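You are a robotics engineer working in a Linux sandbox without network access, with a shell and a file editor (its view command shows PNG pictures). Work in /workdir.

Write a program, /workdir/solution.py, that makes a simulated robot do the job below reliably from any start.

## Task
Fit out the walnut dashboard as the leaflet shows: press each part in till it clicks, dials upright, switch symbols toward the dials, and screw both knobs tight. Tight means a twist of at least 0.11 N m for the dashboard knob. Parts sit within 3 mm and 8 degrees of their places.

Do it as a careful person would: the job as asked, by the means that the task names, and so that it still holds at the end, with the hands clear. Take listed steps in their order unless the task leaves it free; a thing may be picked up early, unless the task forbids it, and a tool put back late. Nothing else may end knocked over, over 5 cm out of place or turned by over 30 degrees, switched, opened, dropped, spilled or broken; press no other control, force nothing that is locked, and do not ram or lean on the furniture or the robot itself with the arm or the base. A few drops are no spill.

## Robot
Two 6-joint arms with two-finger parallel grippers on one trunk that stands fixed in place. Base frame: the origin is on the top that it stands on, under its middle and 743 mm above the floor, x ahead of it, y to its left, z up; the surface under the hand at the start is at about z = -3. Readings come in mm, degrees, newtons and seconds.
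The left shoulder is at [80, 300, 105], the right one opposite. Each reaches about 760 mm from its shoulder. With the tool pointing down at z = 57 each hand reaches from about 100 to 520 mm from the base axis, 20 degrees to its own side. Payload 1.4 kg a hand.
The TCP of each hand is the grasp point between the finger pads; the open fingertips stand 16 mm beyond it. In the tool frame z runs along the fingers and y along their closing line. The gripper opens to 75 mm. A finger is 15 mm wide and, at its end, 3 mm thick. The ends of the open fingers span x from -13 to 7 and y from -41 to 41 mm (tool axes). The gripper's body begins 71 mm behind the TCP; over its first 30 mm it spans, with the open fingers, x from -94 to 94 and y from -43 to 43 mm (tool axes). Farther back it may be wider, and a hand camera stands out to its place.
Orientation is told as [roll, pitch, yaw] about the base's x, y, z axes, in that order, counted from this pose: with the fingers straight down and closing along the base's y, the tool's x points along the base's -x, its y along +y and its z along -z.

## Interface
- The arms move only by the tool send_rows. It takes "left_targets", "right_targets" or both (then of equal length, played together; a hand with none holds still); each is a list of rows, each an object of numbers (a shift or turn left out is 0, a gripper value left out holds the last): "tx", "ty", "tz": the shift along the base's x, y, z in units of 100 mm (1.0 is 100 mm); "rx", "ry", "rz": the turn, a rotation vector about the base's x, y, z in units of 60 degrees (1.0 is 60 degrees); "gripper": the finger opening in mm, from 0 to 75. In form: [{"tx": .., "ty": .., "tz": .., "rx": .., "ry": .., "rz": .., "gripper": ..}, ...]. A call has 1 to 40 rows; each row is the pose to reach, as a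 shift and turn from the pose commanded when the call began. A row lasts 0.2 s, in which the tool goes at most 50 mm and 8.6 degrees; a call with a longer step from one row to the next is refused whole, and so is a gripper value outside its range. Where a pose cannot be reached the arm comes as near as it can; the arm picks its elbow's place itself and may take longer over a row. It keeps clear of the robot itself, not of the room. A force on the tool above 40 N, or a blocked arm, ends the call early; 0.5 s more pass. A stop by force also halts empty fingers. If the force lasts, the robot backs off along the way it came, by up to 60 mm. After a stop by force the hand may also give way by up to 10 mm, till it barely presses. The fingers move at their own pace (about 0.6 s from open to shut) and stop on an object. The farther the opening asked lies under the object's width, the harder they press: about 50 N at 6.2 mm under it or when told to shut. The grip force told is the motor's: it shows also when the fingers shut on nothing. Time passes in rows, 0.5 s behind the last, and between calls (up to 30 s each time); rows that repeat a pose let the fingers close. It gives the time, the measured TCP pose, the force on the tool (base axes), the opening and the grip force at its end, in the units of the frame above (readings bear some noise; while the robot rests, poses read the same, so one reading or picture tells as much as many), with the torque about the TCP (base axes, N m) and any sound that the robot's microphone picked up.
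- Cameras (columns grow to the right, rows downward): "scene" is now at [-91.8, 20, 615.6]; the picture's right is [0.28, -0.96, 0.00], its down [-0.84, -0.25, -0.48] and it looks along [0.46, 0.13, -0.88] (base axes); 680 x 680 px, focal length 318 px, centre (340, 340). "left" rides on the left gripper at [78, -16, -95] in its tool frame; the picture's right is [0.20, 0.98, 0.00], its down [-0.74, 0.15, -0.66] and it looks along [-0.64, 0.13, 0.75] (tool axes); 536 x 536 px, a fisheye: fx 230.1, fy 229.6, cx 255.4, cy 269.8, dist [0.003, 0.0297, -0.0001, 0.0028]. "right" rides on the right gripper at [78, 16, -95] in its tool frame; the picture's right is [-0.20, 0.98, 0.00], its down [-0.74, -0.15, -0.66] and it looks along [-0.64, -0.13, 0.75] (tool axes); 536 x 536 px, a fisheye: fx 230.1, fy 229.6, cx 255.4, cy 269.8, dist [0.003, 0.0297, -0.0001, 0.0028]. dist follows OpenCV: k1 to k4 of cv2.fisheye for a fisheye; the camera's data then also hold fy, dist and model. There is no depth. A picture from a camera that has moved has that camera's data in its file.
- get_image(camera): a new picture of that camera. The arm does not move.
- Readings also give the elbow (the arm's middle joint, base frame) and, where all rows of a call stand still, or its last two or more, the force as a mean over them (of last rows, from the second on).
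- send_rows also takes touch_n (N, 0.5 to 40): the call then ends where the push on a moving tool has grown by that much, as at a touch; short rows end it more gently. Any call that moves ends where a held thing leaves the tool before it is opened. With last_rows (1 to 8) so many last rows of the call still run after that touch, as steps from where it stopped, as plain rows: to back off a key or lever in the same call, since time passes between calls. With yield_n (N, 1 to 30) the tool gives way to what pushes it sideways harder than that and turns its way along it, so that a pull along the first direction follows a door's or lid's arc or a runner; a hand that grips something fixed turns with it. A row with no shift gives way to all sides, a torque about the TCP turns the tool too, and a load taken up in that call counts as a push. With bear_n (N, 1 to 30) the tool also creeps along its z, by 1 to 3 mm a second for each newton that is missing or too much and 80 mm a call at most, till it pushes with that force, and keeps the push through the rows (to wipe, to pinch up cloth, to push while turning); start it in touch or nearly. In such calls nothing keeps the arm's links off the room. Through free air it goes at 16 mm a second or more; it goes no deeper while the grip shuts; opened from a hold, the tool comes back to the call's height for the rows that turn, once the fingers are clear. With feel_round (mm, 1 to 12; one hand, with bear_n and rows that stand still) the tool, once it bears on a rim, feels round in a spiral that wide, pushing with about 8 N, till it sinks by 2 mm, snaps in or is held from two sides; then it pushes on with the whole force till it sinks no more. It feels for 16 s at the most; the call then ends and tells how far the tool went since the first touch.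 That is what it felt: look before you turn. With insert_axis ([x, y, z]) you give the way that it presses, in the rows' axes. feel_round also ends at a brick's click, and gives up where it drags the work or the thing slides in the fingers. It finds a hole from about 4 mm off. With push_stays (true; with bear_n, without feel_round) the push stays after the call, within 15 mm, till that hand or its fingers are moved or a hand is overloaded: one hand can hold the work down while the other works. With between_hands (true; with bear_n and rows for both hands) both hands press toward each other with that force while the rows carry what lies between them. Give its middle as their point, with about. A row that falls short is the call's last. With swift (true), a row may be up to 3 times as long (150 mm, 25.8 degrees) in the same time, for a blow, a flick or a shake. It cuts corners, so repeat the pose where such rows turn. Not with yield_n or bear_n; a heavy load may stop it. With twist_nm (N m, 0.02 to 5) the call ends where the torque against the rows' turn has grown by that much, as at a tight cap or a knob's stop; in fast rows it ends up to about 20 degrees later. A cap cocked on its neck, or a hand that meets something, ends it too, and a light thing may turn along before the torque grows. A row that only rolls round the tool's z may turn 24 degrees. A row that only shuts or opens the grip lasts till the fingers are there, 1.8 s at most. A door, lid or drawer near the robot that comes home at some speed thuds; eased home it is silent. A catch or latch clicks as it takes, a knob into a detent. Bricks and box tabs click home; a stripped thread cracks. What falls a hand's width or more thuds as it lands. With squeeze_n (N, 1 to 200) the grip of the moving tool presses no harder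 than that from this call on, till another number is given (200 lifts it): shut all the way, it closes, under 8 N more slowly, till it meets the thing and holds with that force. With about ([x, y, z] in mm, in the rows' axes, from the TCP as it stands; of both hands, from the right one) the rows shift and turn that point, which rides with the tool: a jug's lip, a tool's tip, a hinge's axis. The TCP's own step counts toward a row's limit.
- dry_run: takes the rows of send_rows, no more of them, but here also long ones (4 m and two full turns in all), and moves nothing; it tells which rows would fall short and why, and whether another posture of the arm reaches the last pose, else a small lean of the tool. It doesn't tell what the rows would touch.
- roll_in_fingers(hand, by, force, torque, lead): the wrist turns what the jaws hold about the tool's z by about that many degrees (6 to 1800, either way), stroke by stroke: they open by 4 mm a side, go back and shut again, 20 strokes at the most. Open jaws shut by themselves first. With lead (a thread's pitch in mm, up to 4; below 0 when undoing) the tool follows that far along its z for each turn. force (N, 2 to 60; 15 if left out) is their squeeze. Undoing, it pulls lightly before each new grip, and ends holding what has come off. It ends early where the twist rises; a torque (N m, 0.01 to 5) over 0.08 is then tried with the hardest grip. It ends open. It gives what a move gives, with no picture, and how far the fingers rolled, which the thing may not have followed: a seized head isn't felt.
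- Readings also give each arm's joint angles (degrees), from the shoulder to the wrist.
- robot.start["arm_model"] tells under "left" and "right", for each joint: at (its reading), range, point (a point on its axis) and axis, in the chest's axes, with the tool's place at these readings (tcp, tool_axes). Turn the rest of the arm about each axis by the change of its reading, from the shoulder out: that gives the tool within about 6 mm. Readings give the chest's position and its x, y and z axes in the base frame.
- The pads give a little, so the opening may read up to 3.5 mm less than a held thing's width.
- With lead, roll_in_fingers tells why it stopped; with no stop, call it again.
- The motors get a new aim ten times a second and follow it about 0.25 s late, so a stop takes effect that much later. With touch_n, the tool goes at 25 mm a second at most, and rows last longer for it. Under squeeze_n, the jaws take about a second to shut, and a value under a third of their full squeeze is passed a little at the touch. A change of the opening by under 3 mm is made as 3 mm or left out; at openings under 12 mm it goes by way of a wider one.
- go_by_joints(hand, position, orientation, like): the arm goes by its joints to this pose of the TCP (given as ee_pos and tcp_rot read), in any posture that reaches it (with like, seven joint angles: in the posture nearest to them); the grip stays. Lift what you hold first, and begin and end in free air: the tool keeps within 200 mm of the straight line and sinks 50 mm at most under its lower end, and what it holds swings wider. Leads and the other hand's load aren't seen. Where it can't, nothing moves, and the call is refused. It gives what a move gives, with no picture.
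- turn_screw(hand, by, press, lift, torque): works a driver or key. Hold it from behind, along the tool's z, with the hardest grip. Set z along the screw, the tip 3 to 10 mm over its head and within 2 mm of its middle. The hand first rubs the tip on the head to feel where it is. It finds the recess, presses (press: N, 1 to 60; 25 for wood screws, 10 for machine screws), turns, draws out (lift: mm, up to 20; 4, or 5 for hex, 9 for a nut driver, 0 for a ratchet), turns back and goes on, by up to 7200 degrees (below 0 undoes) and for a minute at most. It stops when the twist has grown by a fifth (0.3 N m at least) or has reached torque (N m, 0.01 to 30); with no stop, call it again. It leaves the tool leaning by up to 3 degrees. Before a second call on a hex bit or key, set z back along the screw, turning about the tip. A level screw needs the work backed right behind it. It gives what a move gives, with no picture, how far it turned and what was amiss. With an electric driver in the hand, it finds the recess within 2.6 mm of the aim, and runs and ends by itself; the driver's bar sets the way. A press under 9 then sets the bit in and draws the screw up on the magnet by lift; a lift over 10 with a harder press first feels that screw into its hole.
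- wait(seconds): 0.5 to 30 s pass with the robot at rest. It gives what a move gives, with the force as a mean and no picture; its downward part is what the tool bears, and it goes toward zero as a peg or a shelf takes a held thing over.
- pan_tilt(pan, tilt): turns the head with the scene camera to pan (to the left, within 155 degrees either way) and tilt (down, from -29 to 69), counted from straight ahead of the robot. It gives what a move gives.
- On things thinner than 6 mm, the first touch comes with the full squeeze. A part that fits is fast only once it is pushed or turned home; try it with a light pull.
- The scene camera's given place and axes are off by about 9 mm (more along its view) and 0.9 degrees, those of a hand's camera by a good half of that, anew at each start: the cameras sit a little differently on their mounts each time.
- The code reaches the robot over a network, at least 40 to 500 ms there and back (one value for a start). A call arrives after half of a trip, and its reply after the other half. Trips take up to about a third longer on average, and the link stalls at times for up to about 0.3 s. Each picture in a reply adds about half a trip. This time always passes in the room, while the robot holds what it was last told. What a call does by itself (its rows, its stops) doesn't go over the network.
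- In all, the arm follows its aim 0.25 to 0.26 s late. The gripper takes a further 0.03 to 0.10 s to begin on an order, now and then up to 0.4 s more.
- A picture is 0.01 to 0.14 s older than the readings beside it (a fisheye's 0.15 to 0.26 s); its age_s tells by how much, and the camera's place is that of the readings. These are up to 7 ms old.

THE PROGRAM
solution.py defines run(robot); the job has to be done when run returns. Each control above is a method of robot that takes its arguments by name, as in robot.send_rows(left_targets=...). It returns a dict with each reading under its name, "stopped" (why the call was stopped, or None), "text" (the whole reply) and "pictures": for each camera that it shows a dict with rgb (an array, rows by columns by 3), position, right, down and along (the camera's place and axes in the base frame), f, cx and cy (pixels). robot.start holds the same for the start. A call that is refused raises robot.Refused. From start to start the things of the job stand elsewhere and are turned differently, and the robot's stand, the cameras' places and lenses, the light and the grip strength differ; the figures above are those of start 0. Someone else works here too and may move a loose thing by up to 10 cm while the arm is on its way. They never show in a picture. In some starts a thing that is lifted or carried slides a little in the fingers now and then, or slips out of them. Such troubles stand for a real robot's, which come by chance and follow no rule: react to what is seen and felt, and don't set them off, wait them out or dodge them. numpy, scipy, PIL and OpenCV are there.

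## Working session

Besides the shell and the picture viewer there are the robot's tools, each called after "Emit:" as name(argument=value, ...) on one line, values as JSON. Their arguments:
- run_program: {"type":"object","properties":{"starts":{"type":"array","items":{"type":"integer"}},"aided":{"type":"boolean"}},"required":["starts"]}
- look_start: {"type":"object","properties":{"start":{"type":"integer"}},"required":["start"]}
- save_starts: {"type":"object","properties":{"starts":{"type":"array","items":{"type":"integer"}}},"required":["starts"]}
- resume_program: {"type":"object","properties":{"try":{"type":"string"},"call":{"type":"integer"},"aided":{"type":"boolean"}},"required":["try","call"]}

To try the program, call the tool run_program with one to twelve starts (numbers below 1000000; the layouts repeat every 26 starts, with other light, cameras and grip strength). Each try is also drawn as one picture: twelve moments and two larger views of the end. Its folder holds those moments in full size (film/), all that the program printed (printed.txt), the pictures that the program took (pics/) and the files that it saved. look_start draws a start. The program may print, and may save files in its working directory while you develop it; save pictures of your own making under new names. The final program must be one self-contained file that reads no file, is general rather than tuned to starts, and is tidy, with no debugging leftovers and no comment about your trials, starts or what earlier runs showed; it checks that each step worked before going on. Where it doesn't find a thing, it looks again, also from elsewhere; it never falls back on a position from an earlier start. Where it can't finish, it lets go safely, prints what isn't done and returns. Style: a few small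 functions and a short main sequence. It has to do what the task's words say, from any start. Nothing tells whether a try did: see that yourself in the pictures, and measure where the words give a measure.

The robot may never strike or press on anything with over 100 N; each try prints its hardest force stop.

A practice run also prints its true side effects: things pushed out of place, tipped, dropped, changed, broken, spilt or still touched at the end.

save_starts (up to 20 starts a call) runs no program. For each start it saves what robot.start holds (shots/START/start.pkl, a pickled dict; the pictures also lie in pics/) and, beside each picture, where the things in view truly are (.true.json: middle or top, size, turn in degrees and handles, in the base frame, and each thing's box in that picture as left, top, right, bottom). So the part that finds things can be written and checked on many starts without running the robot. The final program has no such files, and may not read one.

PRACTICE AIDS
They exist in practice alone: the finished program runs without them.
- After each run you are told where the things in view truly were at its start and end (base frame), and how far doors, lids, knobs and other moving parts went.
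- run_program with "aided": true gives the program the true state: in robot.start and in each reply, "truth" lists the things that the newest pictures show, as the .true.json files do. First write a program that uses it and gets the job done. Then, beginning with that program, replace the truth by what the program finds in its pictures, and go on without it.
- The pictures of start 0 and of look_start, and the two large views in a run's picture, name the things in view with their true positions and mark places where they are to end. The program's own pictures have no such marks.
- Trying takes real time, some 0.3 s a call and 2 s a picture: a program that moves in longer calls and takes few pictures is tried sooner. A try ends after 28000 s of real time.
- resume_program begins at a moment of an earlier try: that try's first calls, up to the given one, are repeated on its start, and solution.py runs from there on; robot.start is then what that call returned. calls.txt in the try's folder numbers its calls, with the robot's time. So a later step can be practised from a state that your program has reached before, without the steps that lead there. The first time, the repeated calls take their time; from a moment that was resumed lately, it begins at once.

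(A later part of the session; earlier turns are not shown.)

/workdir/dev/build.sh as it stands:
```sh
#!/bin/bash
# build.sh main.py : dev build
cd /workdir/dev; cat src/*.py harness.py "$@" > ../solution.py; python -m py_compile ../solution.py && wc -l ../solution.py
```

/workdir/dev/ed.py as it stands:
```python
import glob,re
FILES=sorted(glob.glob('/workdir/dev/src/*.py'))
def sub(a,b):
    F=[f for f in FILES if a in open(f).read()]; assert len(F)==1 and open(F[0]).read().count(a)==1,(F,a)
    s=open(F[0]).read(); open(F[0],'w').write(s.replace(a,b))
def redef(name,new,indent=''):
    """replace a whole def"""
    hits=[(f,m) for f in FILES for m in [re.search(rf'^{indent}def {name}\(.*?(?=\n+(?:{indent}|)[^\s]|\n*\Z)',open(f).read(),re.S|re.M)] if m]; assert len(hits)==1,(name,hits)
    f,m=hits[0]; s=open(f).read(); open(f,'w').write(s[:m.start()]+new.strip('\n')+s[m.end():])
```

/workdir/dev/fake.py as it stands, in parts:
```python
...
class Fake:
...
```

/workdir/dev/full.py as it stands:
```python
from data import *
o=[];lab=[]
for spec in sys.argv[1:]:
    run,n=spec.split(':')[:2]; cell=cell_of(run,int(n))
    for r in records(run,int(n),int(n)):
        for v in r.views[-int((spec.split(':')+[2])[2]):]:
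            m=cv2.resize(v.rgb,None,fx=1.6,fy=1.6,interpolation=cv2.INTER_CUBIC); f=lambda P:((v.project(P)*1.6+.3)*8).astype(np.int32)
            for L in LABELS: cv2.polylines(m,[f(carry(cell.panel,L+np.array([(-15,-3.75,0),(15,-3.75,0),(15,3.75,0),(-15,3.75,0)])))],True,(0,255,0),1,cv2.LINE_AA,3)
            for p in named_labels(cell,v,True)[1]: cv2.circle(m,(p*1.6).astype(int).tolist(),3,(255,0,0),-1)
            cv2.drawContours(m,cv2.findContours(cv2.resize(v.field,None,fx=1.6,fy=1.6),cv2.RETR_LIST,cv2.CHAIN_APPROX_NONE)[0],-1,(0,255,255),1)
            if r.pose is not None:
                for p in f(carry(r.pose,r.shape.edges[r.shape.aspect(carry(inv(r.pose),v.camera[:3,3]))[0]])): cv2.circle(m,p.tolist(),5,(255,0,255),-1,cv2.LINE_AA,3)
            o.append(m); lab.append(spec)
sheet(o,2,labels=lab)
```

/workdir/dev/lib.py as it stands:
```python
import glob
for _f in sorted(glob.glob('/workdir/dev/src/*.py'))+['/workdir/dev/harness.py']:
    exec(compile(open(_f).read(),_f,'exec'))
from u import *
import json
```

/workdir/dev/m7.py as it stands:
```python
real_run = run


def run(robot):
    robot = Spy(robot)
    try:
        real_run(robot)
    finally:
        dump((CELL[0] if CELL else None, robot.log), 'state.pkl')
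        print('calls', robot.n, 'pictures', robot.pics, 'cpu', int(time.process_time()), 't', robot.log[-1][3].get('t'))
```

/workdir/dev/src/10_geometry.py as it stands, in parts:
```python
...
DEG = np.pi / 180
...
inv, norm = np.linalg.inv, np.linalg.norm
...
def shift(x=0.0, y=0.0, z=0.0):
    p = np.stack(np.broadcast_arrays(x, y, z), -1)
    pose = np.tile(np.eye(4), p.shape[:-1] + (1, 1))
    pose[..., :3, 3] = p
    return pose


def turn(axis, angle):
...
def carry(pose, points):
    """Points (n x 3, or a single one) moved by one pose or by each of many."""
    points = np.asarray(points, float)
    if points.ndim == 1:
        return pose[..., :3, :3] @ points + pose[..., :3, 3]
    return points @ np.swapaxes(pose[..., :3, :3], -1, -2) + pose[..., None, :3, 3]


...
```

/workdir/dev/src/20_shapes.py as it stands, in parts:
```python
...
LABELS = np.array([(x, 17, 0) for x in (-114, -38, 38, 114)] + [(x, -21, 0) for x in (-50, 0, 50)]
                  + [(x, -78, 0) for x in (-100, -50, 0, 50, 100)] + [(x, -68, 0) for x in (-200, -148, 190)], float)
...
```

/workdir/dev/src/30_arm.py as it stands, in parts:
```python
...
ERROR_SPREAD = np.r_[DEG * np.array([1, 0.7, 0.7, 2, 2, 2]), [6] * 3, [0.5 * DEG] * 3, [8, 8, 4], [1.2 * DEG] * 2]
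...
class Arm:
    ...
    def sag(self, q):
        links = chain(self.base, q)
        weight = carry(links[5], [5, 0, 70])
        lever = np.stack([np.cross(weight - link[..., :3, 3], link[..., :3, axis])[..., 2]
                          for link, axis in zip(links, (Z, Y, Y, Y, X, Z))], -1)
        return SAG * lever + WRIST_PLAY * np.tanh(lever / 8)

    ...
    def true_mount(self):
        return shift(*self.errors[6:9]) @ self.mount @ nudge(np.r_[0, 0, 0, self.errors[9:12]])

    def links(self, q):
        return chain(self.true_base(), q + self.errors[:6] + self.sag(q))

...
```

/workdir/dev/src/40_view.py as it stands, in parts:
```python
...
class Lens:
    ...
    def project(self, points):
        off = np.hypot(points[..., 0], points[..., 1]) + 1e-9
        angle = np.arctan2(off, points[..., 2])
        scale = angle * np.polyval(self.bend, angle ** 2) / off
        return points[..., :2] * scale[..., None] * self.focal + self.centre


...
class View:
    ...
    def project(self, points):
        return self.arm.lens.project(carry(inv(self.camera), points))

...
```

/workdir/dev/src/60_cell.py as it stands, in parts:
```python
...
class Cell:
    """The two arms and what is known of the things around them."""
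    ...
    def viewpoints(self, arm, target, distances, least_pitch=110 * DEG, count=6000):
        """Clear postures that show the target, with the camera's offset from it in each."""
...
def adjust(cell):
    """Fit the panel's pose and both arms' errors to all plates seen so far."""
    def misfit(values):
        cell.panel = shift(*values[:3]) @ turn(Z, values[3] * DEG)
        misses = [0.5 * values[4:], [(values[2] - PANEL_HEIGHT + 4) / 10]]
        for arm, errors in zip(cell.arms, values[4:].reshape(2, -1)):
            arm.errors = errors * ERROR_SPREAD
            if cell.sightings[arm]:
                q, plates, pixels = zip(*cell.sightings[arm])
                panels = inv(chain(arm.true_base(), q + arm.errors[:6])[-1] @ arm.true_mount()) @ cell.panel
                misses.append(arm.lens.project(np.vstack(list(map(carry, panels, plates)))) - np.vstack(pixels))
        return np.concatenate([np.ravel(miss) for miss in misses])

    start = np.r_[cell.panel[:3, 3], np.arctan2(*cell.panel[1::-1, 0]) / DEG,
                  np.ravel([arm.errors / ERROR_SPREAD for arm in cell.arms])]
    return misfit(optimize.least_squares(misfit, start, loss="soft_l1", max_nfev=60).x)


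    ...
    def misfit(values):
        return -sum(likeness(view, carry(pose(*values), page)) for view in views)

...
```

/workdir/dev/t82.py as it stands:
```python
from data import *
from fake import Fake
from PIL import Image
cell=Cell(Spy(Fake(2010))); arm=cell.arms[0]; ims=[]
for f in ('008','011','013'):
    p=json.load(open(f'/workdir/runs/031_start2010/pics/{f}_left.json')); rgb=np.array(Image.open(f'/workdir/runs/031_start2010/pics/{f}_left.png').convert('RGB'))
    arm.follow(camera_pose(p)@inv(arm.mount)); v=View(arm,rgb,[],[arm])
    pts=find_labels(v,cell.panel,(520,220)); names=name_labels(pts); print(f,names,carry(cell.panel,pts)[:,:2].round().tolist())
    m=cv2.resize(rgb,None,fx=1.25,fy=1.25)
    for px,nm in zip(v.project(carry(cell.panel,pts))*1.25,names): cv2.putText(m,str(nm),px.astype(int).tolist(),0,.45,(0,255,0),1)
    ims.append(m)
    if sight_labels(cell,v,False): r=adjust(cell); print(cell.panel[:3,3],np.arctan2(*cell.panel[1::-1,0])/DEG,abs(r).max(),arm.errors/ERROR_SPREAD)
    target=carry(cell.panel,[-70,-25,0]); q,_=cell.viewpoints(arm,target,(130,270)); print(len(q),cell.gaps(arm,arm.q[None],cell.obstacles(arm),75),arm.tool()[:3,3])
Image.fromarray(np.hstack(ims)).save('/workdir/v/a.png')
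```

View /workdir/v/a.png

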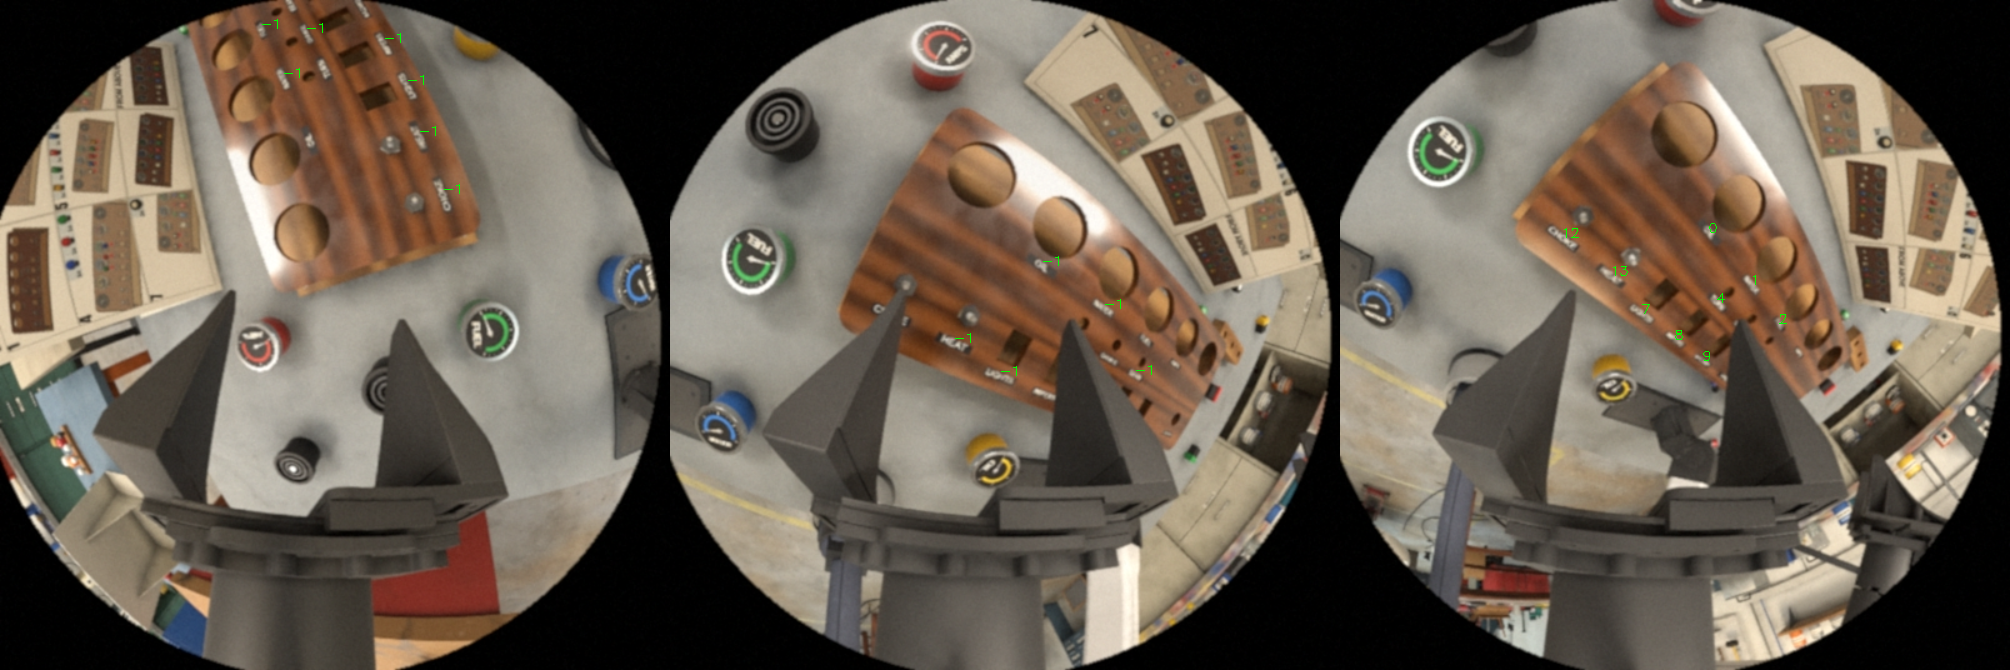

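```bash
cd /workdir/dev; cat > t83.py <<'E'
# synthetic first sightings: does the fit diverge?
from data import *
from fake import Fake
rng=np.random.default_rng(1); bad=0; worst=[]
F=Fake(2010)
for trial in range(120):
    cell=Cell(Spy(F)); arm=cell.arms[0]; cell.random=rng
    P=shift(rng.uniform(240,370),rng.uniform(-260,260),68+rng.normal(0,3))@turn(Z,(-90+rng.uniform(-14,14))*DEG); E=rng.normal(0,1,17)*ERROR_SPREAD; w=[]
    while len(cell.sightings[arm])<2:
        q,o=cell.viewpoints(arm,carry(cell.panel,[-70+rng.uniform(-60,60),-25,0]),(200,260),count=1500); q=q[np.argmax(o[:,2]/norm(o,axis=1))]
        e=arm.errors; arm.errors=E; C=arm.links(q)[-1]@arm.true_mount(); arm.errors=e
        k=np.argsort(norm(carry(P,LABELS)-C[:3,3],axis=1))[:9]
        cell.sightings[arm].append((q+arm.sag(q),LABELS[k],arm.lens.project(carry(inv(C)@P,LABELS[k]))+rng.normal(0,.4,(9,2)))); r=adjust(cell)
        w+=[abs(arm.errors/ERROR_SPREAD).max(),norm((cell.panel-P)[:3,3])]
        if w[-2]>6: bad+=1; break
    else: worst.append(w)
print('diverged',bad,np.max(worst,0))
E
python t83.py 2>&1 | tail -3; python - <<'E'
from ed import *
sub('''    start = np.r_[cell.panel[:3, 3], np.arctan2(*cell.panel[1::-1, 0]) / DEG,
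                  np.ravel([arm.errors / ERROR_SPREAD for arm in cell.arms])]
    return misfit(optimize.least_squares(misfit, start, loss="soft_l1", max_nfev=60).x)
''','''    errors = np.ravel([arm.errors / ERROR_SPREAD for arm in cell.arms])
    place = np.r_[cell.panel[:3, 3], np.arctan2(*cell.panel[1::-1, 0]) / DEG]
    place = optimize.least_squares(lambda place: misfit(np.r_[place, errors]), place).x  # it may be far off at first
    misfit(optimize.least_squares(misfit, np.r_[place, errors], loss="soft_l1", max_nfev=60).x)
''')
E
python t83.py 2>&1 | tail -3; sed -i 's/abs(r).max(),//' t82.py; python t82.py 2>&1 | tail -2
```

```text
diverged 2 [ 2.79 60.05  3.35 50.11]
diverged 0 [ 3.23 60.05  3.2  50.11]
[ 293.03 -196.41   69.29] -100.15555648720206 [-0.   -0.13 -0.18 -1.05 -0.33 -0.03 -0.03 -0.07  0.3   0.08  0.2   0.18  0.    0.   -0.21 -0.09 -0.27]
371 [[60.   58.12 57.  ]] [282.21 -30.84 196.17]
```

```bash
cd /workdir/dev; ./build.sh m7.py; df -h . | tail -1; du -sh ../runs
```

```text
1851 ../solution.py
/dev/vda        252G   25G   57G  31% /
23G	../runs
```

Emit:
run_program(starts=[2008,2001,2010,2006,2007,2000], aided=true)

```text
start 2008: the program ran to its end; ended at 3011 s after 1637 calls; force stops 0; side effects: none; picture: runs/033_start2008/film.png
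truly, at the start (base frame, mm): oil dial gauge middle [333.0, 314.0, 18.0], turned -168.0 degrees; water dial gauge middle [113.0, 127.0, 18.0], turned -37.0 degrees; fuel dial gauge middle [461.0, 69.0, 18.0], turned 163.0 degrees; amps dial gauge middle [184.0, 233.0, 18.0], turned -16.0 degrees; air vent middle [439.0, 259.0, 18.0], turned -166.0 degrees; air vent middle [468.0, -54.0, 18.0], turned 68.0 degrees; lights switch middle [320.0, -560.0, 8.0], turned 59.0 degrees; wipers switch middle [494.0, -187.0, 8.0], turned 153.0 degrees; hazard switch middle [476.0, -596.0, 8.0], turned -98.0 degrees; fan switch middle [198.0, -174.0, 8.0], turned 61.0 degrees; fog switch middle [337.0, -443.0, 8.0], turned -59.0 degrees; green warning lamp middle [397.0, -368.0, 5.0], turned -83.0 degrees; red warning lamp middle [456.0, -363.0, 5.0], turned -97.0 degrees; blue warning lamp middle [388.0, -546.0, 6.0], turned 72.0 degrees; cigar lighter middle [613.0, -424.0, 9.0], turned 16.0 degrees; dashboard knob middle [427.0, -444.0, 9.0], turned 86.0 degrees
truly, at the end (base frame, mm): oil dial gauge middle [375.0, 4.0, 56.0], turned -82.0 degrees; water dial gauge middle [383.0, -72.0, 56.0], turned -84.0 degrees; fuel dial gauge middle [392.0, -147.0, 56.0], turned -83.0 degrees; amps dial gauge middle [400.0, -223.0, 56.0], turned -83.0 degrees; air vent middle [367.0, 79.0, 56.0], turned 155.0 degrees; air vent middle [408.0, -298.0, 56.0], turned 60.0 degrees; lights switch middle [271.0, -22.0, 63.0], turned -84.0 degrees; wipers switch middle [277.0, -71.0, 63.0], turned -84.0 degrees; hazard switch middle [282.0, -121.0, 63.0], turned -84.0 degrees; fan switch middle [288.0, -171.0, 63.0], turned -83.0 degrees; fog switch middle [293.0, -220.0, 63.0], turned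 -84.0 degrees; green warning lamp middle [323.0, -66.0, 66.0], turned 179.0 degrees; red warning lamp middle [329.0, -116.0, 66.0], turned -89.0 degrees; blue warning lamp middle [334.0, -166.0, 66.0], turned -102.0 degrees; cigar lighter middle [311.0, -309.0, 63.0], turned -136.0 degrees; dashboard knob middle [268.0, 79.0, 85.0], turned 167.0 degrees
The dashboard is fitted out.
calls 1637 pictures 285 cpu 179 t 3010.9

start 2001: the program ran to its end; ended at 3289 s after 1669 calls; force stops 0; side effects: none; picture: runs/033_start2001/film.png
truly, at the start (base frame, mm): oil dial gauge middle [387.0, 510.0, 14.0], turned 103.0 degrees; water dial gauge middle [494.0, 280.0, 14.0], turned -134.0 degrees; amps dial gauge middle [298.0, 528.0, 14.0], turned -15.0 degrees; air vent middle [129.0, 470.0, 14.0], turned 2.0 degrees; air vent middle [506.0, 482.0, 14.0], turned -59.0 degrees; lights switch middle [565.0, -252.0, 3.0], turned 54.0 degrees; wipers switch middle [415.0, -349.0, 3.0], turned -115.0 degrees; hazard switch middle [342.0, -209.0, 3.0], turned 65.0 degrees; fan switch middle [149.0, 69.0, 3.0], turned 161.0 degrees; fog switch middle [450.0, -74.0, 3.0], turned 123.0 degrees; green warning lamp middle [198.0, -184.0, 1.0], turned -114.0 degrees; red warning lamp middle [197.0, -387.0, 1.0], turned -130.0 degrees; blue warning lamp middle [336.0, -380.0, 1.0], turned -47.0 degrees; cigar lighter middle [157.0, -51.0, 4.0], turned -173.0 degrees; dashboard knob middle [136.0, -219.0, 5.0], turned 179.0 degrees; dashboard knob middle [250.0, -264.0, 5.0], turned 116.0 degrees
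truly, at the end (base frame, mm): oil dial gauge middle [404.0, 256.0, 52.0], turned -94.0 degrees; water dial gauge middle [396.0, 180.0, 52.0], turned -95.0 degrees; fuel dial gauge middle [388.0, 104.0, 52.0], turned -96.0 degrees; amps dial gauge middle [381.0, 29.0, 52.0], turned -95.0 degrees; air vent middle [411.0, 331.0, 52.0], turned -79.0 degrees; air vent middle [373.0, -47.0, 52.0], turned -141.0 degrees; lights switch middle [297.0, 252.0, 59.0], turned -96.0 degrees; wipers switch middle [292.0, 202.0, 59.0], turned -96.0 degrees; hazard switch middle [287.0, 153.0, 59.0], turned -95.0 degrees; fan switch middle [282.0, 103.0, 59.0], turned -96.0 degrees; fog switch middle [277.0, 53.0, 59.0], turned -96.0 degrees; green warning lamp middle [338.0, 198.0, 62.0], turned -121.0 degrees; red warning lamp middle [333.0, 148.0, 62.0], turned 160.0 degrees; blue warning lamp middle [328.0, 98.0, 62.0], turned -87.0 degrees; cigar lighter middle [276.0, -37.0, 59.0], turned -179.0 degrees; dashboard knob middle [309.0, 299.0, 81.0], turned -30.0 degrees
The dashboard is fitted out.
calls 1669 pictures 282 cpu 211 t 3288.6

start 2010: the program ran to its end; ended at 8571 s after 2653 calls; force stops 0; side effects: none; picture: runs/033_start2010/film.png
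truly, at the start (base frame, mm): oil dial gauge middle [107.0, -145.0, 17.0], turned 156.0 degrees; water dial gauge middle [76.0, 154.0, 17.0], turned -87.0 degrees; fuel dial gauge middle [250.0, 140.0, 17.0], turned 77.0 degrees; amps dial gauge middle [483.0, 64.0, 17.0], turned -15.0 degrees; air vent middle [365.0, 162.0, 17.0], turned -153.0 degrees; air vent middle [526.0, 232.0, 17.0], turned -127.0 degrees; lights switch middle [267.0, -507.0, 7.0], turned -105.0 degrees; hazard switch middle [282.0, -591.0, 7.0], turned 86.0 degrees; fan switch middle [135.0, -661.0, 7.0], turned -19.0 degrees; fog switch middle [480.0, -727.0, 7.0], turned -145.0 degrees; green warning lamp middle [389.0, -429.0, 5.0], turned -179.0 degrees; red warning lamp middle [27.0, -448.0, 5.0], turned 123.0 degrees; blue warning lamp middle [163.0, -310.0, 5.0], turned -135.0 degrees; cigar lighter middle [185.0, -503.0, 8.0], turned -17.0 degrees; dashboard knob middle [485.0, -509.0, 8.0], turned 48.0 degrees; dashboard knob middle [14.0, -510.0, 8.0], turned 167.0 degrees
truly, at the end (base frame, mm): oil dial gauge middle [359.0, -89.0, 55.0], turned -97.0 degrees; water dial gauge middle [350.0, -164.0, 55.0], turned -97.0 degrees; fuel dial gauge middle [341.0, -240.0, 55.0], turned -95.0 degrees; amps dial gauge middle [332.0, -315.0, 55.0], turned -96.0 degrees; air vent middle [368.0, -14.0, 55.0], turned -176.0 degrees; air vent middle [323.0, -391.0, 55.0], turned 59.0 degrees; lights switch middle [160.0, -519.0, 7.0], turned 48.0 degrees; wipers switch middle [246.0, -140.0, 63.0], turned -97.0 degrees; hazard switch middle [240.0, -190.0, 63.0], turned -97.0 degrees; fan switch middle [235.0, -239.0, 63.0], turned -97.0 degrees; fog switch middle [229.0, -289.0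, 63.0], turned -96.0 degrees; green warning lamp middle [293.0, -146.0, 65.0], turned 161.0 degrees; red warning lamp middle [287.0, -195.0, 65.0], turned -142.0 degrees; blue warning lamp middle [116.0, -301.0, 5.0], turned 101.0 degrees; cigar lighter middle [226.0, -379.0, 62.0], turned 62.0 degrees; dashboard knob middle [266.0, -44.0, 84.0], turned 131.0 degrees
blue lamp: it is not where it was seen
blue lamp: it is not where it was seen
blue lamp: it has moved
blue lamp: it is not where it was seen
blue lamp: it is not where it was seen
blue lamp: the fingers missed it
blue lamp: it is not where it was seen
blue lamp: no way to push it
blue lamp: no way to push it
blue lamp: it is not where it was seen
blue lamp: it is not where it was seen
blue lamp: it was not found
white switch: it is not where it was seen
white switch: it was not found
white switch: it was not found
white switch: it was not found
white switch: it is not where it was seen
white switch: it is not where it was seen
white switch: it is not where it was seen
white switch: it was not found
white switch: it was not found
white switch: it is not where it was seen
white switch: it was not found
white switch: it was not found
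blue switch: it is not where it was seen
Not done: blue lamp, white switch
calls 2653 pictures 695 cpu 3893 t 8570.5

start 2006: the program ran to its end; ended at 3682 s after 1939 calls; force stops 0; side effects: none; picture: runs/033_start2006/film.png
truly, at the start (base frame, mm): oil dial gauge middle [395.0, 515.0, 20.0], turned -4.0 degrees; water dial gauge middle [151.0, 580.0, 20.0], turned 94.0 degrees; fuel dial gauge middle [-71.0, 509.0, 20.0], turned -106.0 degrees; amps dial gauge middle [392.0, 649.0, 20.0], turned -50.0 degrees; air vent middle [304.0, 558.0, 20.0], turned 16.0 degrees; air vent middle [394.0, 414.0, 20.0], turned -4.0 degrees; lights switch middle [134.0, 83.0, 10.0], turned 30.0 degrees; wipers switch middle [136.0, -94.0, 10.0], turned 55.0 degrees; hazard switch middle [27.0, -87.0, 10.0], turned 16.0 degrees; fan switch middle [226.0, -156.0, 10.0], turned -30.0 degrees; fog switch middle [418.0, 18.0, 10.0], turned 76.0 degrees; green warning lamp middle [43.0, -148.0, 8.0], turned 27.0 degrees; red warning lamp middle [343.0, -215.0, 8.0], turned 84.0 degrees; blue warning lamp middle [372.0, 173.0, 8.0], turned 68.0 degrees; cigar lighter middle [1.0, 83.0, 11.0], turned -17.0 degrees; dashboard knob middle [483.0, -235.0, 11.0], turned -12.0 degrees
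truly, at the end (base frame, mm): oil dial gauge middle [296.0, 343.0, 58.0], turned -85.0 degrees; water dial gauge middle [301.0, 267.0, 58.0], turned -86.0 degrees; fuel dial gauge middle [307.0, 191.0, 58.0], turned -85.0 degrees; amps dial gauge middle [312.0, 115.0, 58.0], turned -86.0 degrees; air vent middle [291.0, 419.0, 58.0], turned 5.0 degrees; air vent middle [318.0, 40.0, 58.0], turned -61.0 degrees; lights switch middle [191.0, 321.0, 65.0], turned -86.0 degrees; wipers switch middle [195.0, 271.0, 65.0], turned -85.0 degrees; hazard switch middle [198.0, 222.0, 65.0], turned -86.0 degrees; fan switch middle [202.0, 172.0, 65.0], turned -86.0 degrees; fog switch middle [206.0, 122.0, 65.0], turned -86.0 degrees; green warning lamp middle [242.0, 275.0, 68.0], turned -173.0 degrees; red warning lamp middle [245.0, 225.0, 68.0], turned -143.0 degrees; blue warning lamp middle [249.0, 175.0, 68.0], turned -45.0 degrees; cigar lighter middle [220.0, 33.0, 65.0], turned 44.0 degrees; dashboard knob middle [196.0, 370.0, 87.0], turned 152.0 degrees
blue dial: the arm was stopped on its way
blue dial: it slipped out of the fingers
blue dial: it is not where it was seen
blue lamp: it does not go in
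The dashboard is fitted out.
calls 1939 pictures 346 cpu 266 t 3681.5

start 2007: the program ran to its end; ended at 3517 s after 1739 calls; force stops 0; side effects: none; picture: runs/033_start2007/film.png
truly, at the start (base frame, mm): oil dial gauge middle [130.0, 42.0, 14.0], turned 60.0 degrees; water dial gauge middle [283.0, 306.0, 14.0], turned 33.0 degrees; fuel dial gauge middle [417.0, 265.0, 14.0], turned 86.0 degrees; amps dial gauge middle [472.0, 15.0, 14.0], turned 79.0 degrees; air vent middle [182.0, 211.0, 14.0], turned 103.0 degrees; air vent middle [342.0, 406.0, 14.0], turned 40.0 degrees; lights switch middle [287.0, -432.0, 4.0], turned -22.0 degrees; wipers switch middle [175.0, -331.0, 4.0], turned -69.0 degrees; hazard switch middle [313.0, -543.0, 4.0], turned 175.0 degrees; fan switch middle [567.0, -343.0, 4.0], turned -154.0 degrees; fog switch middle [122.0, -449.0, 4.0], turned -75.0 degrees; green warning lamp middle [565.0, -416.0, 2.0], turned -125.0 degrees; red warning lamp middle [392.0, -584.0, 2.0], turned 93.0 degrees; blue warning lamp middle [447.0, -575.0, 2.0], turned -172.0 degrees; cigar lighter middle [138.0, -530.0, 5.0], turned -34.0 degrees; dashboard knob middle [178.0, -430.0, 5.0], turned -95.0 degrees
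truly, at the end (base frame, mm): oil dial gauge middle [382.0, 50.0, 53.0], turned -94.0 degrees; water dial gauge middle [377.0, -26.0, 53.0], turned -93.0 degrees; fuel dial gauge middle [372.0, -102.0, 53.0], turned -93.0 degrees; amps dial gauge middle [368.0, -177.0, 53.0], turned -93.0 degrees; air vent middle [363.0, -253.0, 53.0], turned 40.0 degrees; air vent middle [387.0, 126.0, 53.0], turned -8.0 degrees; lights switch middle [275.0, 43.0, 60.0], turned -94.0 degrees; wipers switch middle [272.0, -7.0, 60.0], turned -94.0 degrees; hazard switch middle [269.0, -57.0, 60.0], turned -94.0 degrees; fan switch middle [266.0, -107.0, 60.0], turned -94.0 degrees; fog switch middle [263.0, -157.0, 60.0], turned -94.0 degrees; green warning lamp middle [319.0, -10.0, 62.0], turned 98.0 degrees; red warning lamp middle [316.0, -60.0, 62.0], turned -150.0 degrees; blue warning lamp middle [313.0, -110.0, 62.0], turned -150.0 degrees; cigar lighter middle [265.0, -247.0, 60.0], turned -83.0 degrees; dashboard knob middle [290.0, 142.0, 82.0], turned 38.0 degrees
blue dial: it is not where it was seen
The dashboard is fitted out.
calls 1739 pictures 294 cpu 233 t 3517.1

start 2000: the program ran to its end; ended at 2982 s after 1633 calls; force stops 0; side effects: none; picture: runs/033_start2000/film.png
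truly, at the start (base frame, mm): oil dial gauge middle [495.0, 413.0, 18.0], turned 169.0 degrees; water dial gauge middle [243.0, 594.0, 18.0], turned -149.0 degrees; fuel dial gauge middle [337.0, 590.0, 18.0], turned -103.0 degrees; amps dial gauge middle [164.0, 467.0, 18.0], turned 15.0 degrees; air vent middle [333.0, 478.0, 18.0], turned 45.0 degrees; air vent middle [423.0, 294.0, 18.0], turned -45.0 degrees; lights switch middle [466.0, -73.0, 8.0], turned 177.0 degrees; wipers switch middle [445.0, 43.0, 8.0], turned 128.0 degrees; fan switch middle [543.0, -235.0, 8.0], turned 63.0 degrees; fog switch middle [499.0, -334.0, 8.0], turned -63.0 degrees; green warning lamp middle [223.0, -229.0, 6.0], turned -64.0 degrees; blue warning lamp middle [362.0, -258.0, 6.0], turned -113.0 degrees; cigar lighter middle [336.0, -194.0, 9.0], turned -165.0 degrees; dashboard knob middle [279.0, -233.0, 9.0], turned -91.0 degrees; dashboard knob middle [418.0, -103.0, 9.0], turned 14.0 degrees; drilled block middle [442.0, -218.0, 9.0], turned -88.0 degrees
truly, at the end (base frame, mm): oil dial gauge middle [348.0, 248.0, 57.0], turned -88.0 degrees; water dial gauge middle [351.0, 172.0, 57.0], turned -87.0 degrees; fuel dial gauge middle [353.0, 97.0, 57.0], turned -88.0 degrees; amps dial gauge middle [356.0, 21.0, 57.0], turned -88.0 degrees; air vent middle [345.0, 324.0, 57.0], turned 15.0 degrees; air vent middle [358.0, -55.0, 57.0], turned -103.0 degrees; lights switch middle [243.0, 231.0, 64.0], turned -88.0 degrees; wipers switch middle [244.0, 181.0, 64.0], turned -88.0 degrees; hazard switch middle [246.0, 131.0, 64.0], turned -88.0 degrees; fan switch middle [248.0, 81.0, 64.0], turned -88.0 degrees; fog switch middle [249.0, 31.0, 64.0], turned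 -88.0 degrees; green warning lamp middle [291.0, 182.0, 66.0], turned -133.0 degrees; red warning lamp middle [293.0, 133.0, 66.0], turned -81.0 degrees; blue warning lamp middle [294.0, 83.0, 66.0], turned -129.0 degrees; cigar lighter middle [260.0, -59.0, 64.0], turned -47.0 degrees; dashboard knob middle [247.0, 331.0, 86.0], turned 77.0 degrees
truly, parts that move: degreaser spray trigger turns from 0 (shut) to 20 (open) degrees: -0 at the start, -0 to -0 on the way, -0 at the end
The dashboard is fitted out.
calls 1633 pictures 286 cpu 188 t 2981.9
```

```bash
cd /workdir/dev; awk '/==== blue lamp/{f=1} /==== red switch/{f=0} f' ../runs/033_start2010/trace.txt | grep -v register | cut -c1-200 | head -120; grep survey ../runs/033_start2010/trace.txt | head -1
```

```text
584 ==== blue lamp
586 inspect blue lamp 0.70 [167.3 -310.8 5.3] tilt 79
588 inspect blue lamp 0.66 [167. -310.8 5.3] tilt 79
588 pinch blue lamp 58.47 right
590 inspect chrome lighter 0.58 [189.5 -504. 9.2] tilt 83
592 inspect chrome lighter 0.55 [189.7 -503.4 9.2] tilt 83
592 plan chrome lighter right 4.91 26.60 39 -43 [72.5 -563.4 17.4] tilt 0
595 before chrome lighter 0.85 [190. -503. 8.4] tilt 83 moved [0.3 0.3 -0.8] [0. 0. -0.2]
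597 before chrome lighter 0.85 [190.2 -503.1 8.4] tilt 83 moved [0.5 0.3 -0.8] [0. 0. -0.2]
599 grip chrome lighter [0.5 0.3 0.5] 25.40 26.60
607 put chrome lighter -0.13 [-0.8 0.1 -0.1]
611 inspect blue lamp 0.72 [166.7 -312. 5.6] tilt 90
613 inspect blue lamp 0.70 [166.4 -311.9 5.6] tilt 90
613 pinch blue lamp 67.60 right
615 inspect chrome lighter 0.74 [71.8 -563.5 17.4] tilt 0
615 plan chrome lighter right 0.65 26.60 0 0 [71.8 -563.5 17.4] tilt 0
618 before chrome lighter 0.80 [72. -564.1 17.2] tilt 0 moved [0.2 -0.7 -0.2] [0. 0. -0.]
620 before chrome lighter 0.80 [72.2 -564. 17.2] tilt 0 moved [0.4 -0.5 -0.3] [0. 0. -0.]
622 grip chrome lighter [-0.4 -0.6 0.3] 25.40 26.60
623 shove blue lamp chrome lighter [inf inf inf inf inf inf inf 8.6 inf inf inf inf]
625 push0 blue lamp [-0.1 0.1 0.5] [-0.8 -1. -0.1]
626 ! send_rows None right hand out of reach, approached as far as the arm can: row 5 (row 5: the arm would meet the robot's body; short by 8.0 mm and 0.0 degrees)
627 ! send_rows None right hand out of reach, approached as far as the arm can: row 1 (row 1: the arm would meet the robot's body; short by 7.0 mm and 1.0 degrees)
628 ! send_rows None right hand out of reach, approached as far as the arm can: row 1 (row 1: the arm would meet the robot's body; short by 8.0 mm and 1.0 degrees)
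629 ! send_rows None right hand out of reach, approached as far as the arm can: row 1 (row 1: the arm would meet the robot's body; short by 7.0 mm and 1.0 degrees)
630 ! send_rows None right hand out of reach, approached as far as the arm can: row 1 (row 1: the arm would meet the robot's body; short by 8.0 mm and 1.0 degrees)
631 ! send_rows None right hand out of reach, approached as far as the arm can: row 1 (row 1: the arm would meet the robot's body; short by 7.0 mm and 1.0 degrees)
632 ! send_rows None right hand out of reach, approached as far as the arm can: row 1 (row 1: the arm would meet the robot's body; short by 7.0 mm and 1.0 degrees)
632 push0 blue lamp [6.5 -2.6 -8.5] [-2. -0.2 1. ]
633 push blue lamp [8.7 3.2 -6.5] [-2.4 -1.6 1.2] [-3.9 31. 0.7] [-9.6 -38.4 147.4 63.1 6.6 25.1]
634 push blue lamp [10.5 6.4 -7.9] [-3.7 -2.2 2.9] [-4.6 30.6 3.4] [-6. -34.5 146.4 62.6 -1. 20.9]
644 put chrome lighter -0.50 [-1.1 -0.1 -0.2]
648 inspect blue lamp 0.65 [139.1 -282.3 5.3] tilt 79
650 inspect blue lamp 0.67 [138.1 -282.9 5.6] tilt 90
650 pinch blue lamp 29.36 right
652 inspect chrome lighter 0.66 [69.6 -563.2 17.4] tilt 0
652 plan chrome lighter right 0.65 26.60 0 0 [69.6 -563.2 17.4] tilt 0
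655 before chrome lighter 0.81 [69.9 -563.6 17.1] tilt 0 moved [0.3 -0.3 -0.3] [0. 0. -0.]
657 before chrome lighter 0.78 [70.1 -563.6 17.1] tilt 0 moved [0.5 -0.4 -0.4] [0. 0. -0.]
659 grip chrome lighter [0.3 -0.7 -0.1] 25.40 26.60
660 shove blue lamp chrome lighter [27.4 27.5 27.5 inf inf inf 6.8 5. 4.5 inf inf inf]
662 push0 blue lamp [-0.8 -0.3 0.5] [-0.3 0.5 0.3]
666 push0 blue lamp [3.5 -0.5 -3.1] [-3.7 2.4 12.6]
667 push blue lamp [3.9 6.5 0.3] [-2. -2.1 4.3] [-1.7 29.3 0.1] [15.1 -25.3 144. 69.3 9.1 27.1]
668 push blue lamp [2.8 4.9 3.4] [-1.6 -0.7 1.4] [-1.8 30.3 7.7] [23.5 -21.2 142. 68. 2.9 22.5]
677 put chrome lighter -0.56 [-0.5 -0.1 -0.2]
681 inspect blue lamp 0.61 [122.7 -252.9 14.1] tilt 0
683 inspect blue lamp 0.61 [120.2 -260.8 5.3] tilt 79
683 pinch blue lamp 14.94 right
685 inspect chrome lighter 0.62 [68.3 -563.7 17.4] tilt 0
685 plan chrome lighter right 0.65 26.60 0 0 [68.3 -563.7 17.4] tilt 0
688 before chrome lighter 0.82 [68.7 -563.7 17.1] tilt 0 moved [0.3 -0. -0.4] [0. 0. 0.]
691 before chrome lighter 0.78 [68.8 -563.8 17. ] tilt 0 moved [0.5 -0.1 -0.4] [0. 0. 0.]
693 grip chrome lighter [0.2 0.1 -0.3] 25.40 26.60
694 shove blue lamp chrome lighter [inf inf 27.5 inf inf inf inf 4.6 3.9 inf inf inf]
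696 push0 blue lamp [-0.8 -0.1 -1.1] [0.4 -0.1 -0.6]
697 ! send_rows None right hand out of reach, approached as far as the arm can: row 1 (row 1: the arm would meet the robot's body; short by 4.0 mm and 0.0 degrees)
697 push0 blue lamp [-1.3 -4.9 -31.8] [0.4 0.3 0.1]
698 push blue lamp [-1.9 -1. -30.1] [0. -0.4 -0.5] [1.9 30.5 1.8] [39.1 -16.9 140.7 71.2 8.9 29.5]
699 push blue lamp [-3.3 -1.6 -29.9] [0.6 -0.7 0.2] [2.8 31. 7.9] [45.3 -12.5 137.6 70.3 6.1 30.6]
709 put chrome lighter -0.61 [-0.3 0.3 -0.4]
713 inspect blue lamp 0.05 [104.1 -240.3 5.3] tilt 79
715 inspect blue lamp -0.00 [101.1 -199.9 14.1] tilt 180
715 SETBACK blue lamp it is not where it was seen
736 survey []
739 inspect blue lamp 0.64 [119.8 -261.3 5.8] tilt 90
741 inspect blue lamp 0.68 [119.6 -261.4 5.5] tilt 79
741 pinch blue lamp 16.31 right
743 inspect chrome lighter 0.09 [113.3 -276.8 9.4] tilt 83
745 inspect chrome lighter 0.20 [114.8 -276.8 9.4] tilt 83
745 SETBACK blue lamp it is not where it was seen
747 inspect blue lamp 0.30 [120.9 -260.4 5.8] tilt 90
749 inspect blue lamp 0.61 [119.7 -260.7 5.5] tilt 79
749 pinch blue lamp 12.56 right
751 inspect white switch 0.77 [271. -509.4 8.4] tilt 84
753 inspect white switch 0.72 [270.9 -508.7 8.4] tilt 84
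753 plan white switch right 9.50 33.60 0 0 [182. -530.6 8.4] tilt 84
756 before white switch 0.88 [271.6 -509.4 8.2] tilt 84 moved [0.7 -0.7 -0.2] [0. -0. -0.4]
759 before white switch 0.84 [271.7 -509.4 8.1] tilt 84 moved [0.8 -0.8 -0.3] [0. -0. -0.4]
767 grip white switch [0.5 -0.1 0.6] 33.10 33.60
776 put white switch -0.70 [-0.5 0.3 -0.4]
780 inspect blue lamp 0.70 [125.7 -255.5 14.3] tilt 0
782 inspect blue lamp 0.60 [120.4 -261.4 5.8] tilt 90
782 pinch blue lamp 19.44 right
784 inspect white switch 0.70 [180.2 -530.3 8.4] tilt 84
786 inspect white switch 0.61 [179.9 -530.2 8.4] tilt 84
786 plan white switch right 4.97 33.60 -35 48 [213.1 -654.9 15.2] tilt 0
789 before white switch 0.02 [178.8 -531. 8.4] tilt 84 moved [-1.1 -0.8 -0. ] [-0. 0. 0.]
790 SETBACK blue lamp it has moved
792 inspect blue lamp 0.71 [120.7 -261.6 5.5] tilt 79
794 inspect blue lamp 0.64 [120.7 -261.6 5.5] tilt 79
794 pinch blue lamp 11.18 right
796 inspect white switch 0.05 [151.7 -521.8 12.7] tilt 83
798 inspect white switch 0.04 [150.2 -513.6 8.4] tilt 84
798 SETBACK blue lamp it is not where it was seen
800 inspect blue lamp 0.33 [108. -270.9 5.8] tilt 90
802 inspect blue lamp 0.60 [120.5 -260.6 5.5] tilt 79
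802 pinch blue lamp 10.73 right
804 inspect blue switch 0.76 [157.5 -385.9 8.4] tilt 84
806 inspect blue switch 0.68 [157.7 -386.1 8.4] tilt 84
806 pinch blue switch 4.56 right
809 before blue switch 0.85 [158.1 -386.1 7.9] tilt 84 moved [0.3 -0. -0.5] [-0. -0. 0.3]
811 before blue switch 0.75 [158.4 -386.2 7.9] tilt 84 moved [0.6 -0.1 -0.5] [-0. -0. 0.3]
813 grip blue switch [-0.3 0.1 0.6] 39.00 73.00
821 ! send_rows None right hand out of reach, approached as far as the arm can: row 1 (row 1: the arm would meet the robot's body; short by 5.0 mm and 0.0 degrees)
821 put blue switch 17.10 [2.4 -8.6 16.8]
823 ! send_rows None right hand out of reach, approached as far as the arm can: row 1 (row 1: the arm would meet the robot's body; short by 11.0 mm and 0.0 degrees)
826 inspect blue lamp 0.66 [128.7 -254.1 14.3] tilt 0
828 inspect blue lamp 0.61 [118.9 -261.4 5.8] tilt 90
828 pinch blue lamp 21.04 right
830 inspect blue switch 0.42 [104.3 -536.6 15.2] tilt 180
832 inspect blue switch 0.50 [104.2 -536.3 15.2] tilt 180
832 pinch blue switch 1.76 right
835 before blue switch 0.98 [103.5 -535.1 15. ] tilt 180 moved [-0.7 1.2 -0.2] [0. -0. 0.4]
837 before blue switch 0.84 [103.5 -534.9 14.9] tilt 180 moved [-0.8 1.4 -0.2] [0. -0. 0.5]
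843 grip blue switch [-0.2 -0.3 0.2] 19.10 73.00
849 put blue switch 23.75 [-1.5 -1.2 24. ]
853 inspect blue lamp 0.59 [110.5 -271.8 5.8] tilt 90
855 inspect blue lamp 0.65 [119.7 -261.8 5.8] tilt 90
855 pinch blue lamp 19.20 right
91 survey []
```

```bash
cd /workdir/dev; awk '$1>855 && $1<1330' ../runs/033_start2010/trace.txt | grep -v "register\|before\| ! " | cut -c1-130 | head -75; python full.py 033_start2010:798 | tail -1
```

```text
857 inspect blue switch 0.42 [146.9 -521.2 15.2] tilt 180
859 inspect blue switch 0.26 [146.4 -521.7 15.2] tilt 180
861 inspect blue switch 0.32 [147.1 -528. 8.4] tilt 84
863 inspect blue switch 0.35 [147.7 -528.1 8.4] tilt 84
863 SETBACK blue lamp it is not where it was seen
865 inspect blue lamp 0.69 [126.8 -251.3 14.3] tilt 0
867 inspect blue lamp 0.68 [126.8 -251.4 14.3] tilt 0
867 pinch blue lamp 5.04 right
877 grip blue lamp [-0.2 0.1 -0.2] 0.00 73.00
879 SETBACK blue lamp the fingers missed it
881 inspect blue lamp 0.65 [126.4 -251.2 14.3] tilt 0
883 inspect blue lamp 0.58 [120. -261.2 5.5] tilt 79
883 pinch blue lamp 13.79 right
885 inspect red switch 0.69 [287. -589.3 8.4] tilt 84
887 inspect red switch 0.68 [287.1 -589.9 8.4] tilt 84
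887 plan red switch right 9.79 36.80 -1 -1 [228.4 -520.8 8.4] tilt 84
894 grip red switch [0.5 0.3 0.6] 36.30 36.80
903 put red switch -0.65 [0.2 -0.2 -0.3]
907 inspect blue lamp 0.68 [109.7 -272.1 5.8] tilt 90
909 inspect blue lamp 0.64 [109. -271.3 5.8] tilt 90
909 pinch blue lamp 95.68 right
911 inspect red switch 0.78 [228.5 -522.5 8.4] tilt 84
913 inspect red switch 0.75 [228.3 -522.4 8.4] tilt 84
913 plan red switch right 5.23 33.60 40 -43 [302.9 -529.3 15.2] tilt 0
920 grip red switch [0.2 -0.2 0.3] 33.10 33.60
932 put red switch 11.23 [1.6 -0.8 11.2]
937 inspect blue lamp 0.69 [119.2 -261.1 5.5] tilt 79
940 inspect blue lamp 0.65 [119.7 -261.1 5.5] tilt 79
940 pinch blue lamp 13.15 right
942 inspect red switch 0.67 [307. -521. 15.2] tilt 0
942 facing red switch 4.49 [307. -521. 15.2] tilt 0
942 plan red switch right 0.69 24.80 0 0 [307. -521. 15.2] tilt 0
953 grip red switch [0.2 0.1 0.2] 24.20 24.80
954 shove blue lamp red switch [inf inf 30. inf inf inf inf inf 7.8 inf inf inf]
962 push0 blue lamp [-3.1 0.4 -1.5] [0.8 -0.9 0.5]
963 push0 blue lamp [-4.6 -4.6 -35.7] [0.8 0.9 -0.1]
964 push blue lamp [-5.8 16.5 -35.8] [1.1 -1. -1. ] [3.6 27.9 0.9] [32.5 -23.1 143.7 69.1 6.4 24.2]
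965 push blue lamp [-5.7 19.8 -31.7] [0.1 -0.3 -0.6] [4.9 29.2 4.2] [35.5 -23.1 143.1 66.6 0.3 20. ]
975 put red switch -0.96 [-0.3 0.1 -0.8]
979 inspect blue lamp 0.65 [124.9 -253.8 14.3] tilt 0
981 inspect blue lamp 0.64 [120.6 -260.9 5.5] tilt 79
981 pinch blue lamp 17.87 right
983 inspect red switch 0.71 [305.7 -520.8 15.2] tilt 0
983 facing red switch 5.54 [305.7 -520.8 15.2] tilt 0
983 plan red switch right 0.69 24.80 0 0 [305.7 -520.8 15.2] tilt 0
991 grip red switch [-0.2 -0.6 -1. ] 24.20 24.80
992 shove blue lamp red switch [inf inf 30. inf inf inf inf inf 7.7 inf inf inf]
1000 push0 blue lamp [-2.4 0.5 -1.5] [0.8 0.8 -0.9]
1001 push0 blue lamp [-3.3 -4.2 -31.1] [0.8 -0.5 0.1]
1002 push blue lamp [-5.1 22.3 -31. ] [0.2 -0.1 0.2] [2. 28.1 2.2] [36.4 -20.3 142.6 70.2 9. 28.8]
1003 push blue lamp [-6.3 24.9 -27.1] [0.3 -0.3 -1.2] [7.9 29. 6.8] [43.4 -18.3 140.7 68.2 5.2 27.8]
1012 put red switch -0.68 [-0.2 -0.3 -0.5]
1016 inspect blue lamp 0.62 [120.7 -261.3 5.5] tilt 79
1018 inspect blue lamp 0.62 [120.7 -261.2 5.5] tilt 79
1018 pinch blue lamp 13.48 right
1020 inspect red switch 0.68 [306.1 -519.3 15.2] tilt 0
1020 facing red switch 5.34 [306.1 -519.3 15.2] tilt 0
1020 plan red switch right 0.69 24.80 0 0 [306.1 -519.3 15.2] tilt 0
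1027 grip red switch [0.5 -0.2 -0.5] 24.20 24.80
1028 shove blue lamp red switch [inf inf 31.2 inf inf inf inf inf inf inf inf inf]
1030 push0 blue lamp [0.7 1.8 1.2] [-0.3 -0.3 -0.2]
1032 push0 blue lamp [0.3 -0.8 -0.1] [0. 1.5 -0.6]
1033 push blue lamp [-0.8 0.7 0.5] [0. 0. -0.6] [1.2 23.2 0.4] [53.8 -13.3 140.3 70.5 14.1 40.1]
1034 push blue lamp [0.2 1.3 -0.2] [0.2 0.9 0.6] [-1.6 24.1 0.5] [37.7 -20.7 144.4 70.2 12.9 28.2]
1043 put red switch -0.47 [-0.4 -0.6 -0.3]
1047 inspect blue lamp 0.44 [106.1 -307. 5.8] tilt 90
1047 SETBACK blue lamp it is not where it was seen
1100 survey ['blue switch']
1102 inspect blue lamp 0.48 [118.1 -302.2 5.4] tilt 79
1104 inspect blue lamp 0.43 [118.4 -302.3 5.4] tilt 79
1104 pinch blue lamp 100.78 right
1106 inspect chrome lighter 0.65 [66.8 -563.6 17.5] tilt 0
1106 plan chrome lighter right 0.65 26.60 0 0 [66.8 -563.6 17.5] tilt 0
1115 grip chrome lighter [-0.1 -0.2 0.9] 25.40 26.60
1116 shove blue lamp chrome lighter [inf inf inf inf inf inf inf inf inf inf inf inf]
```

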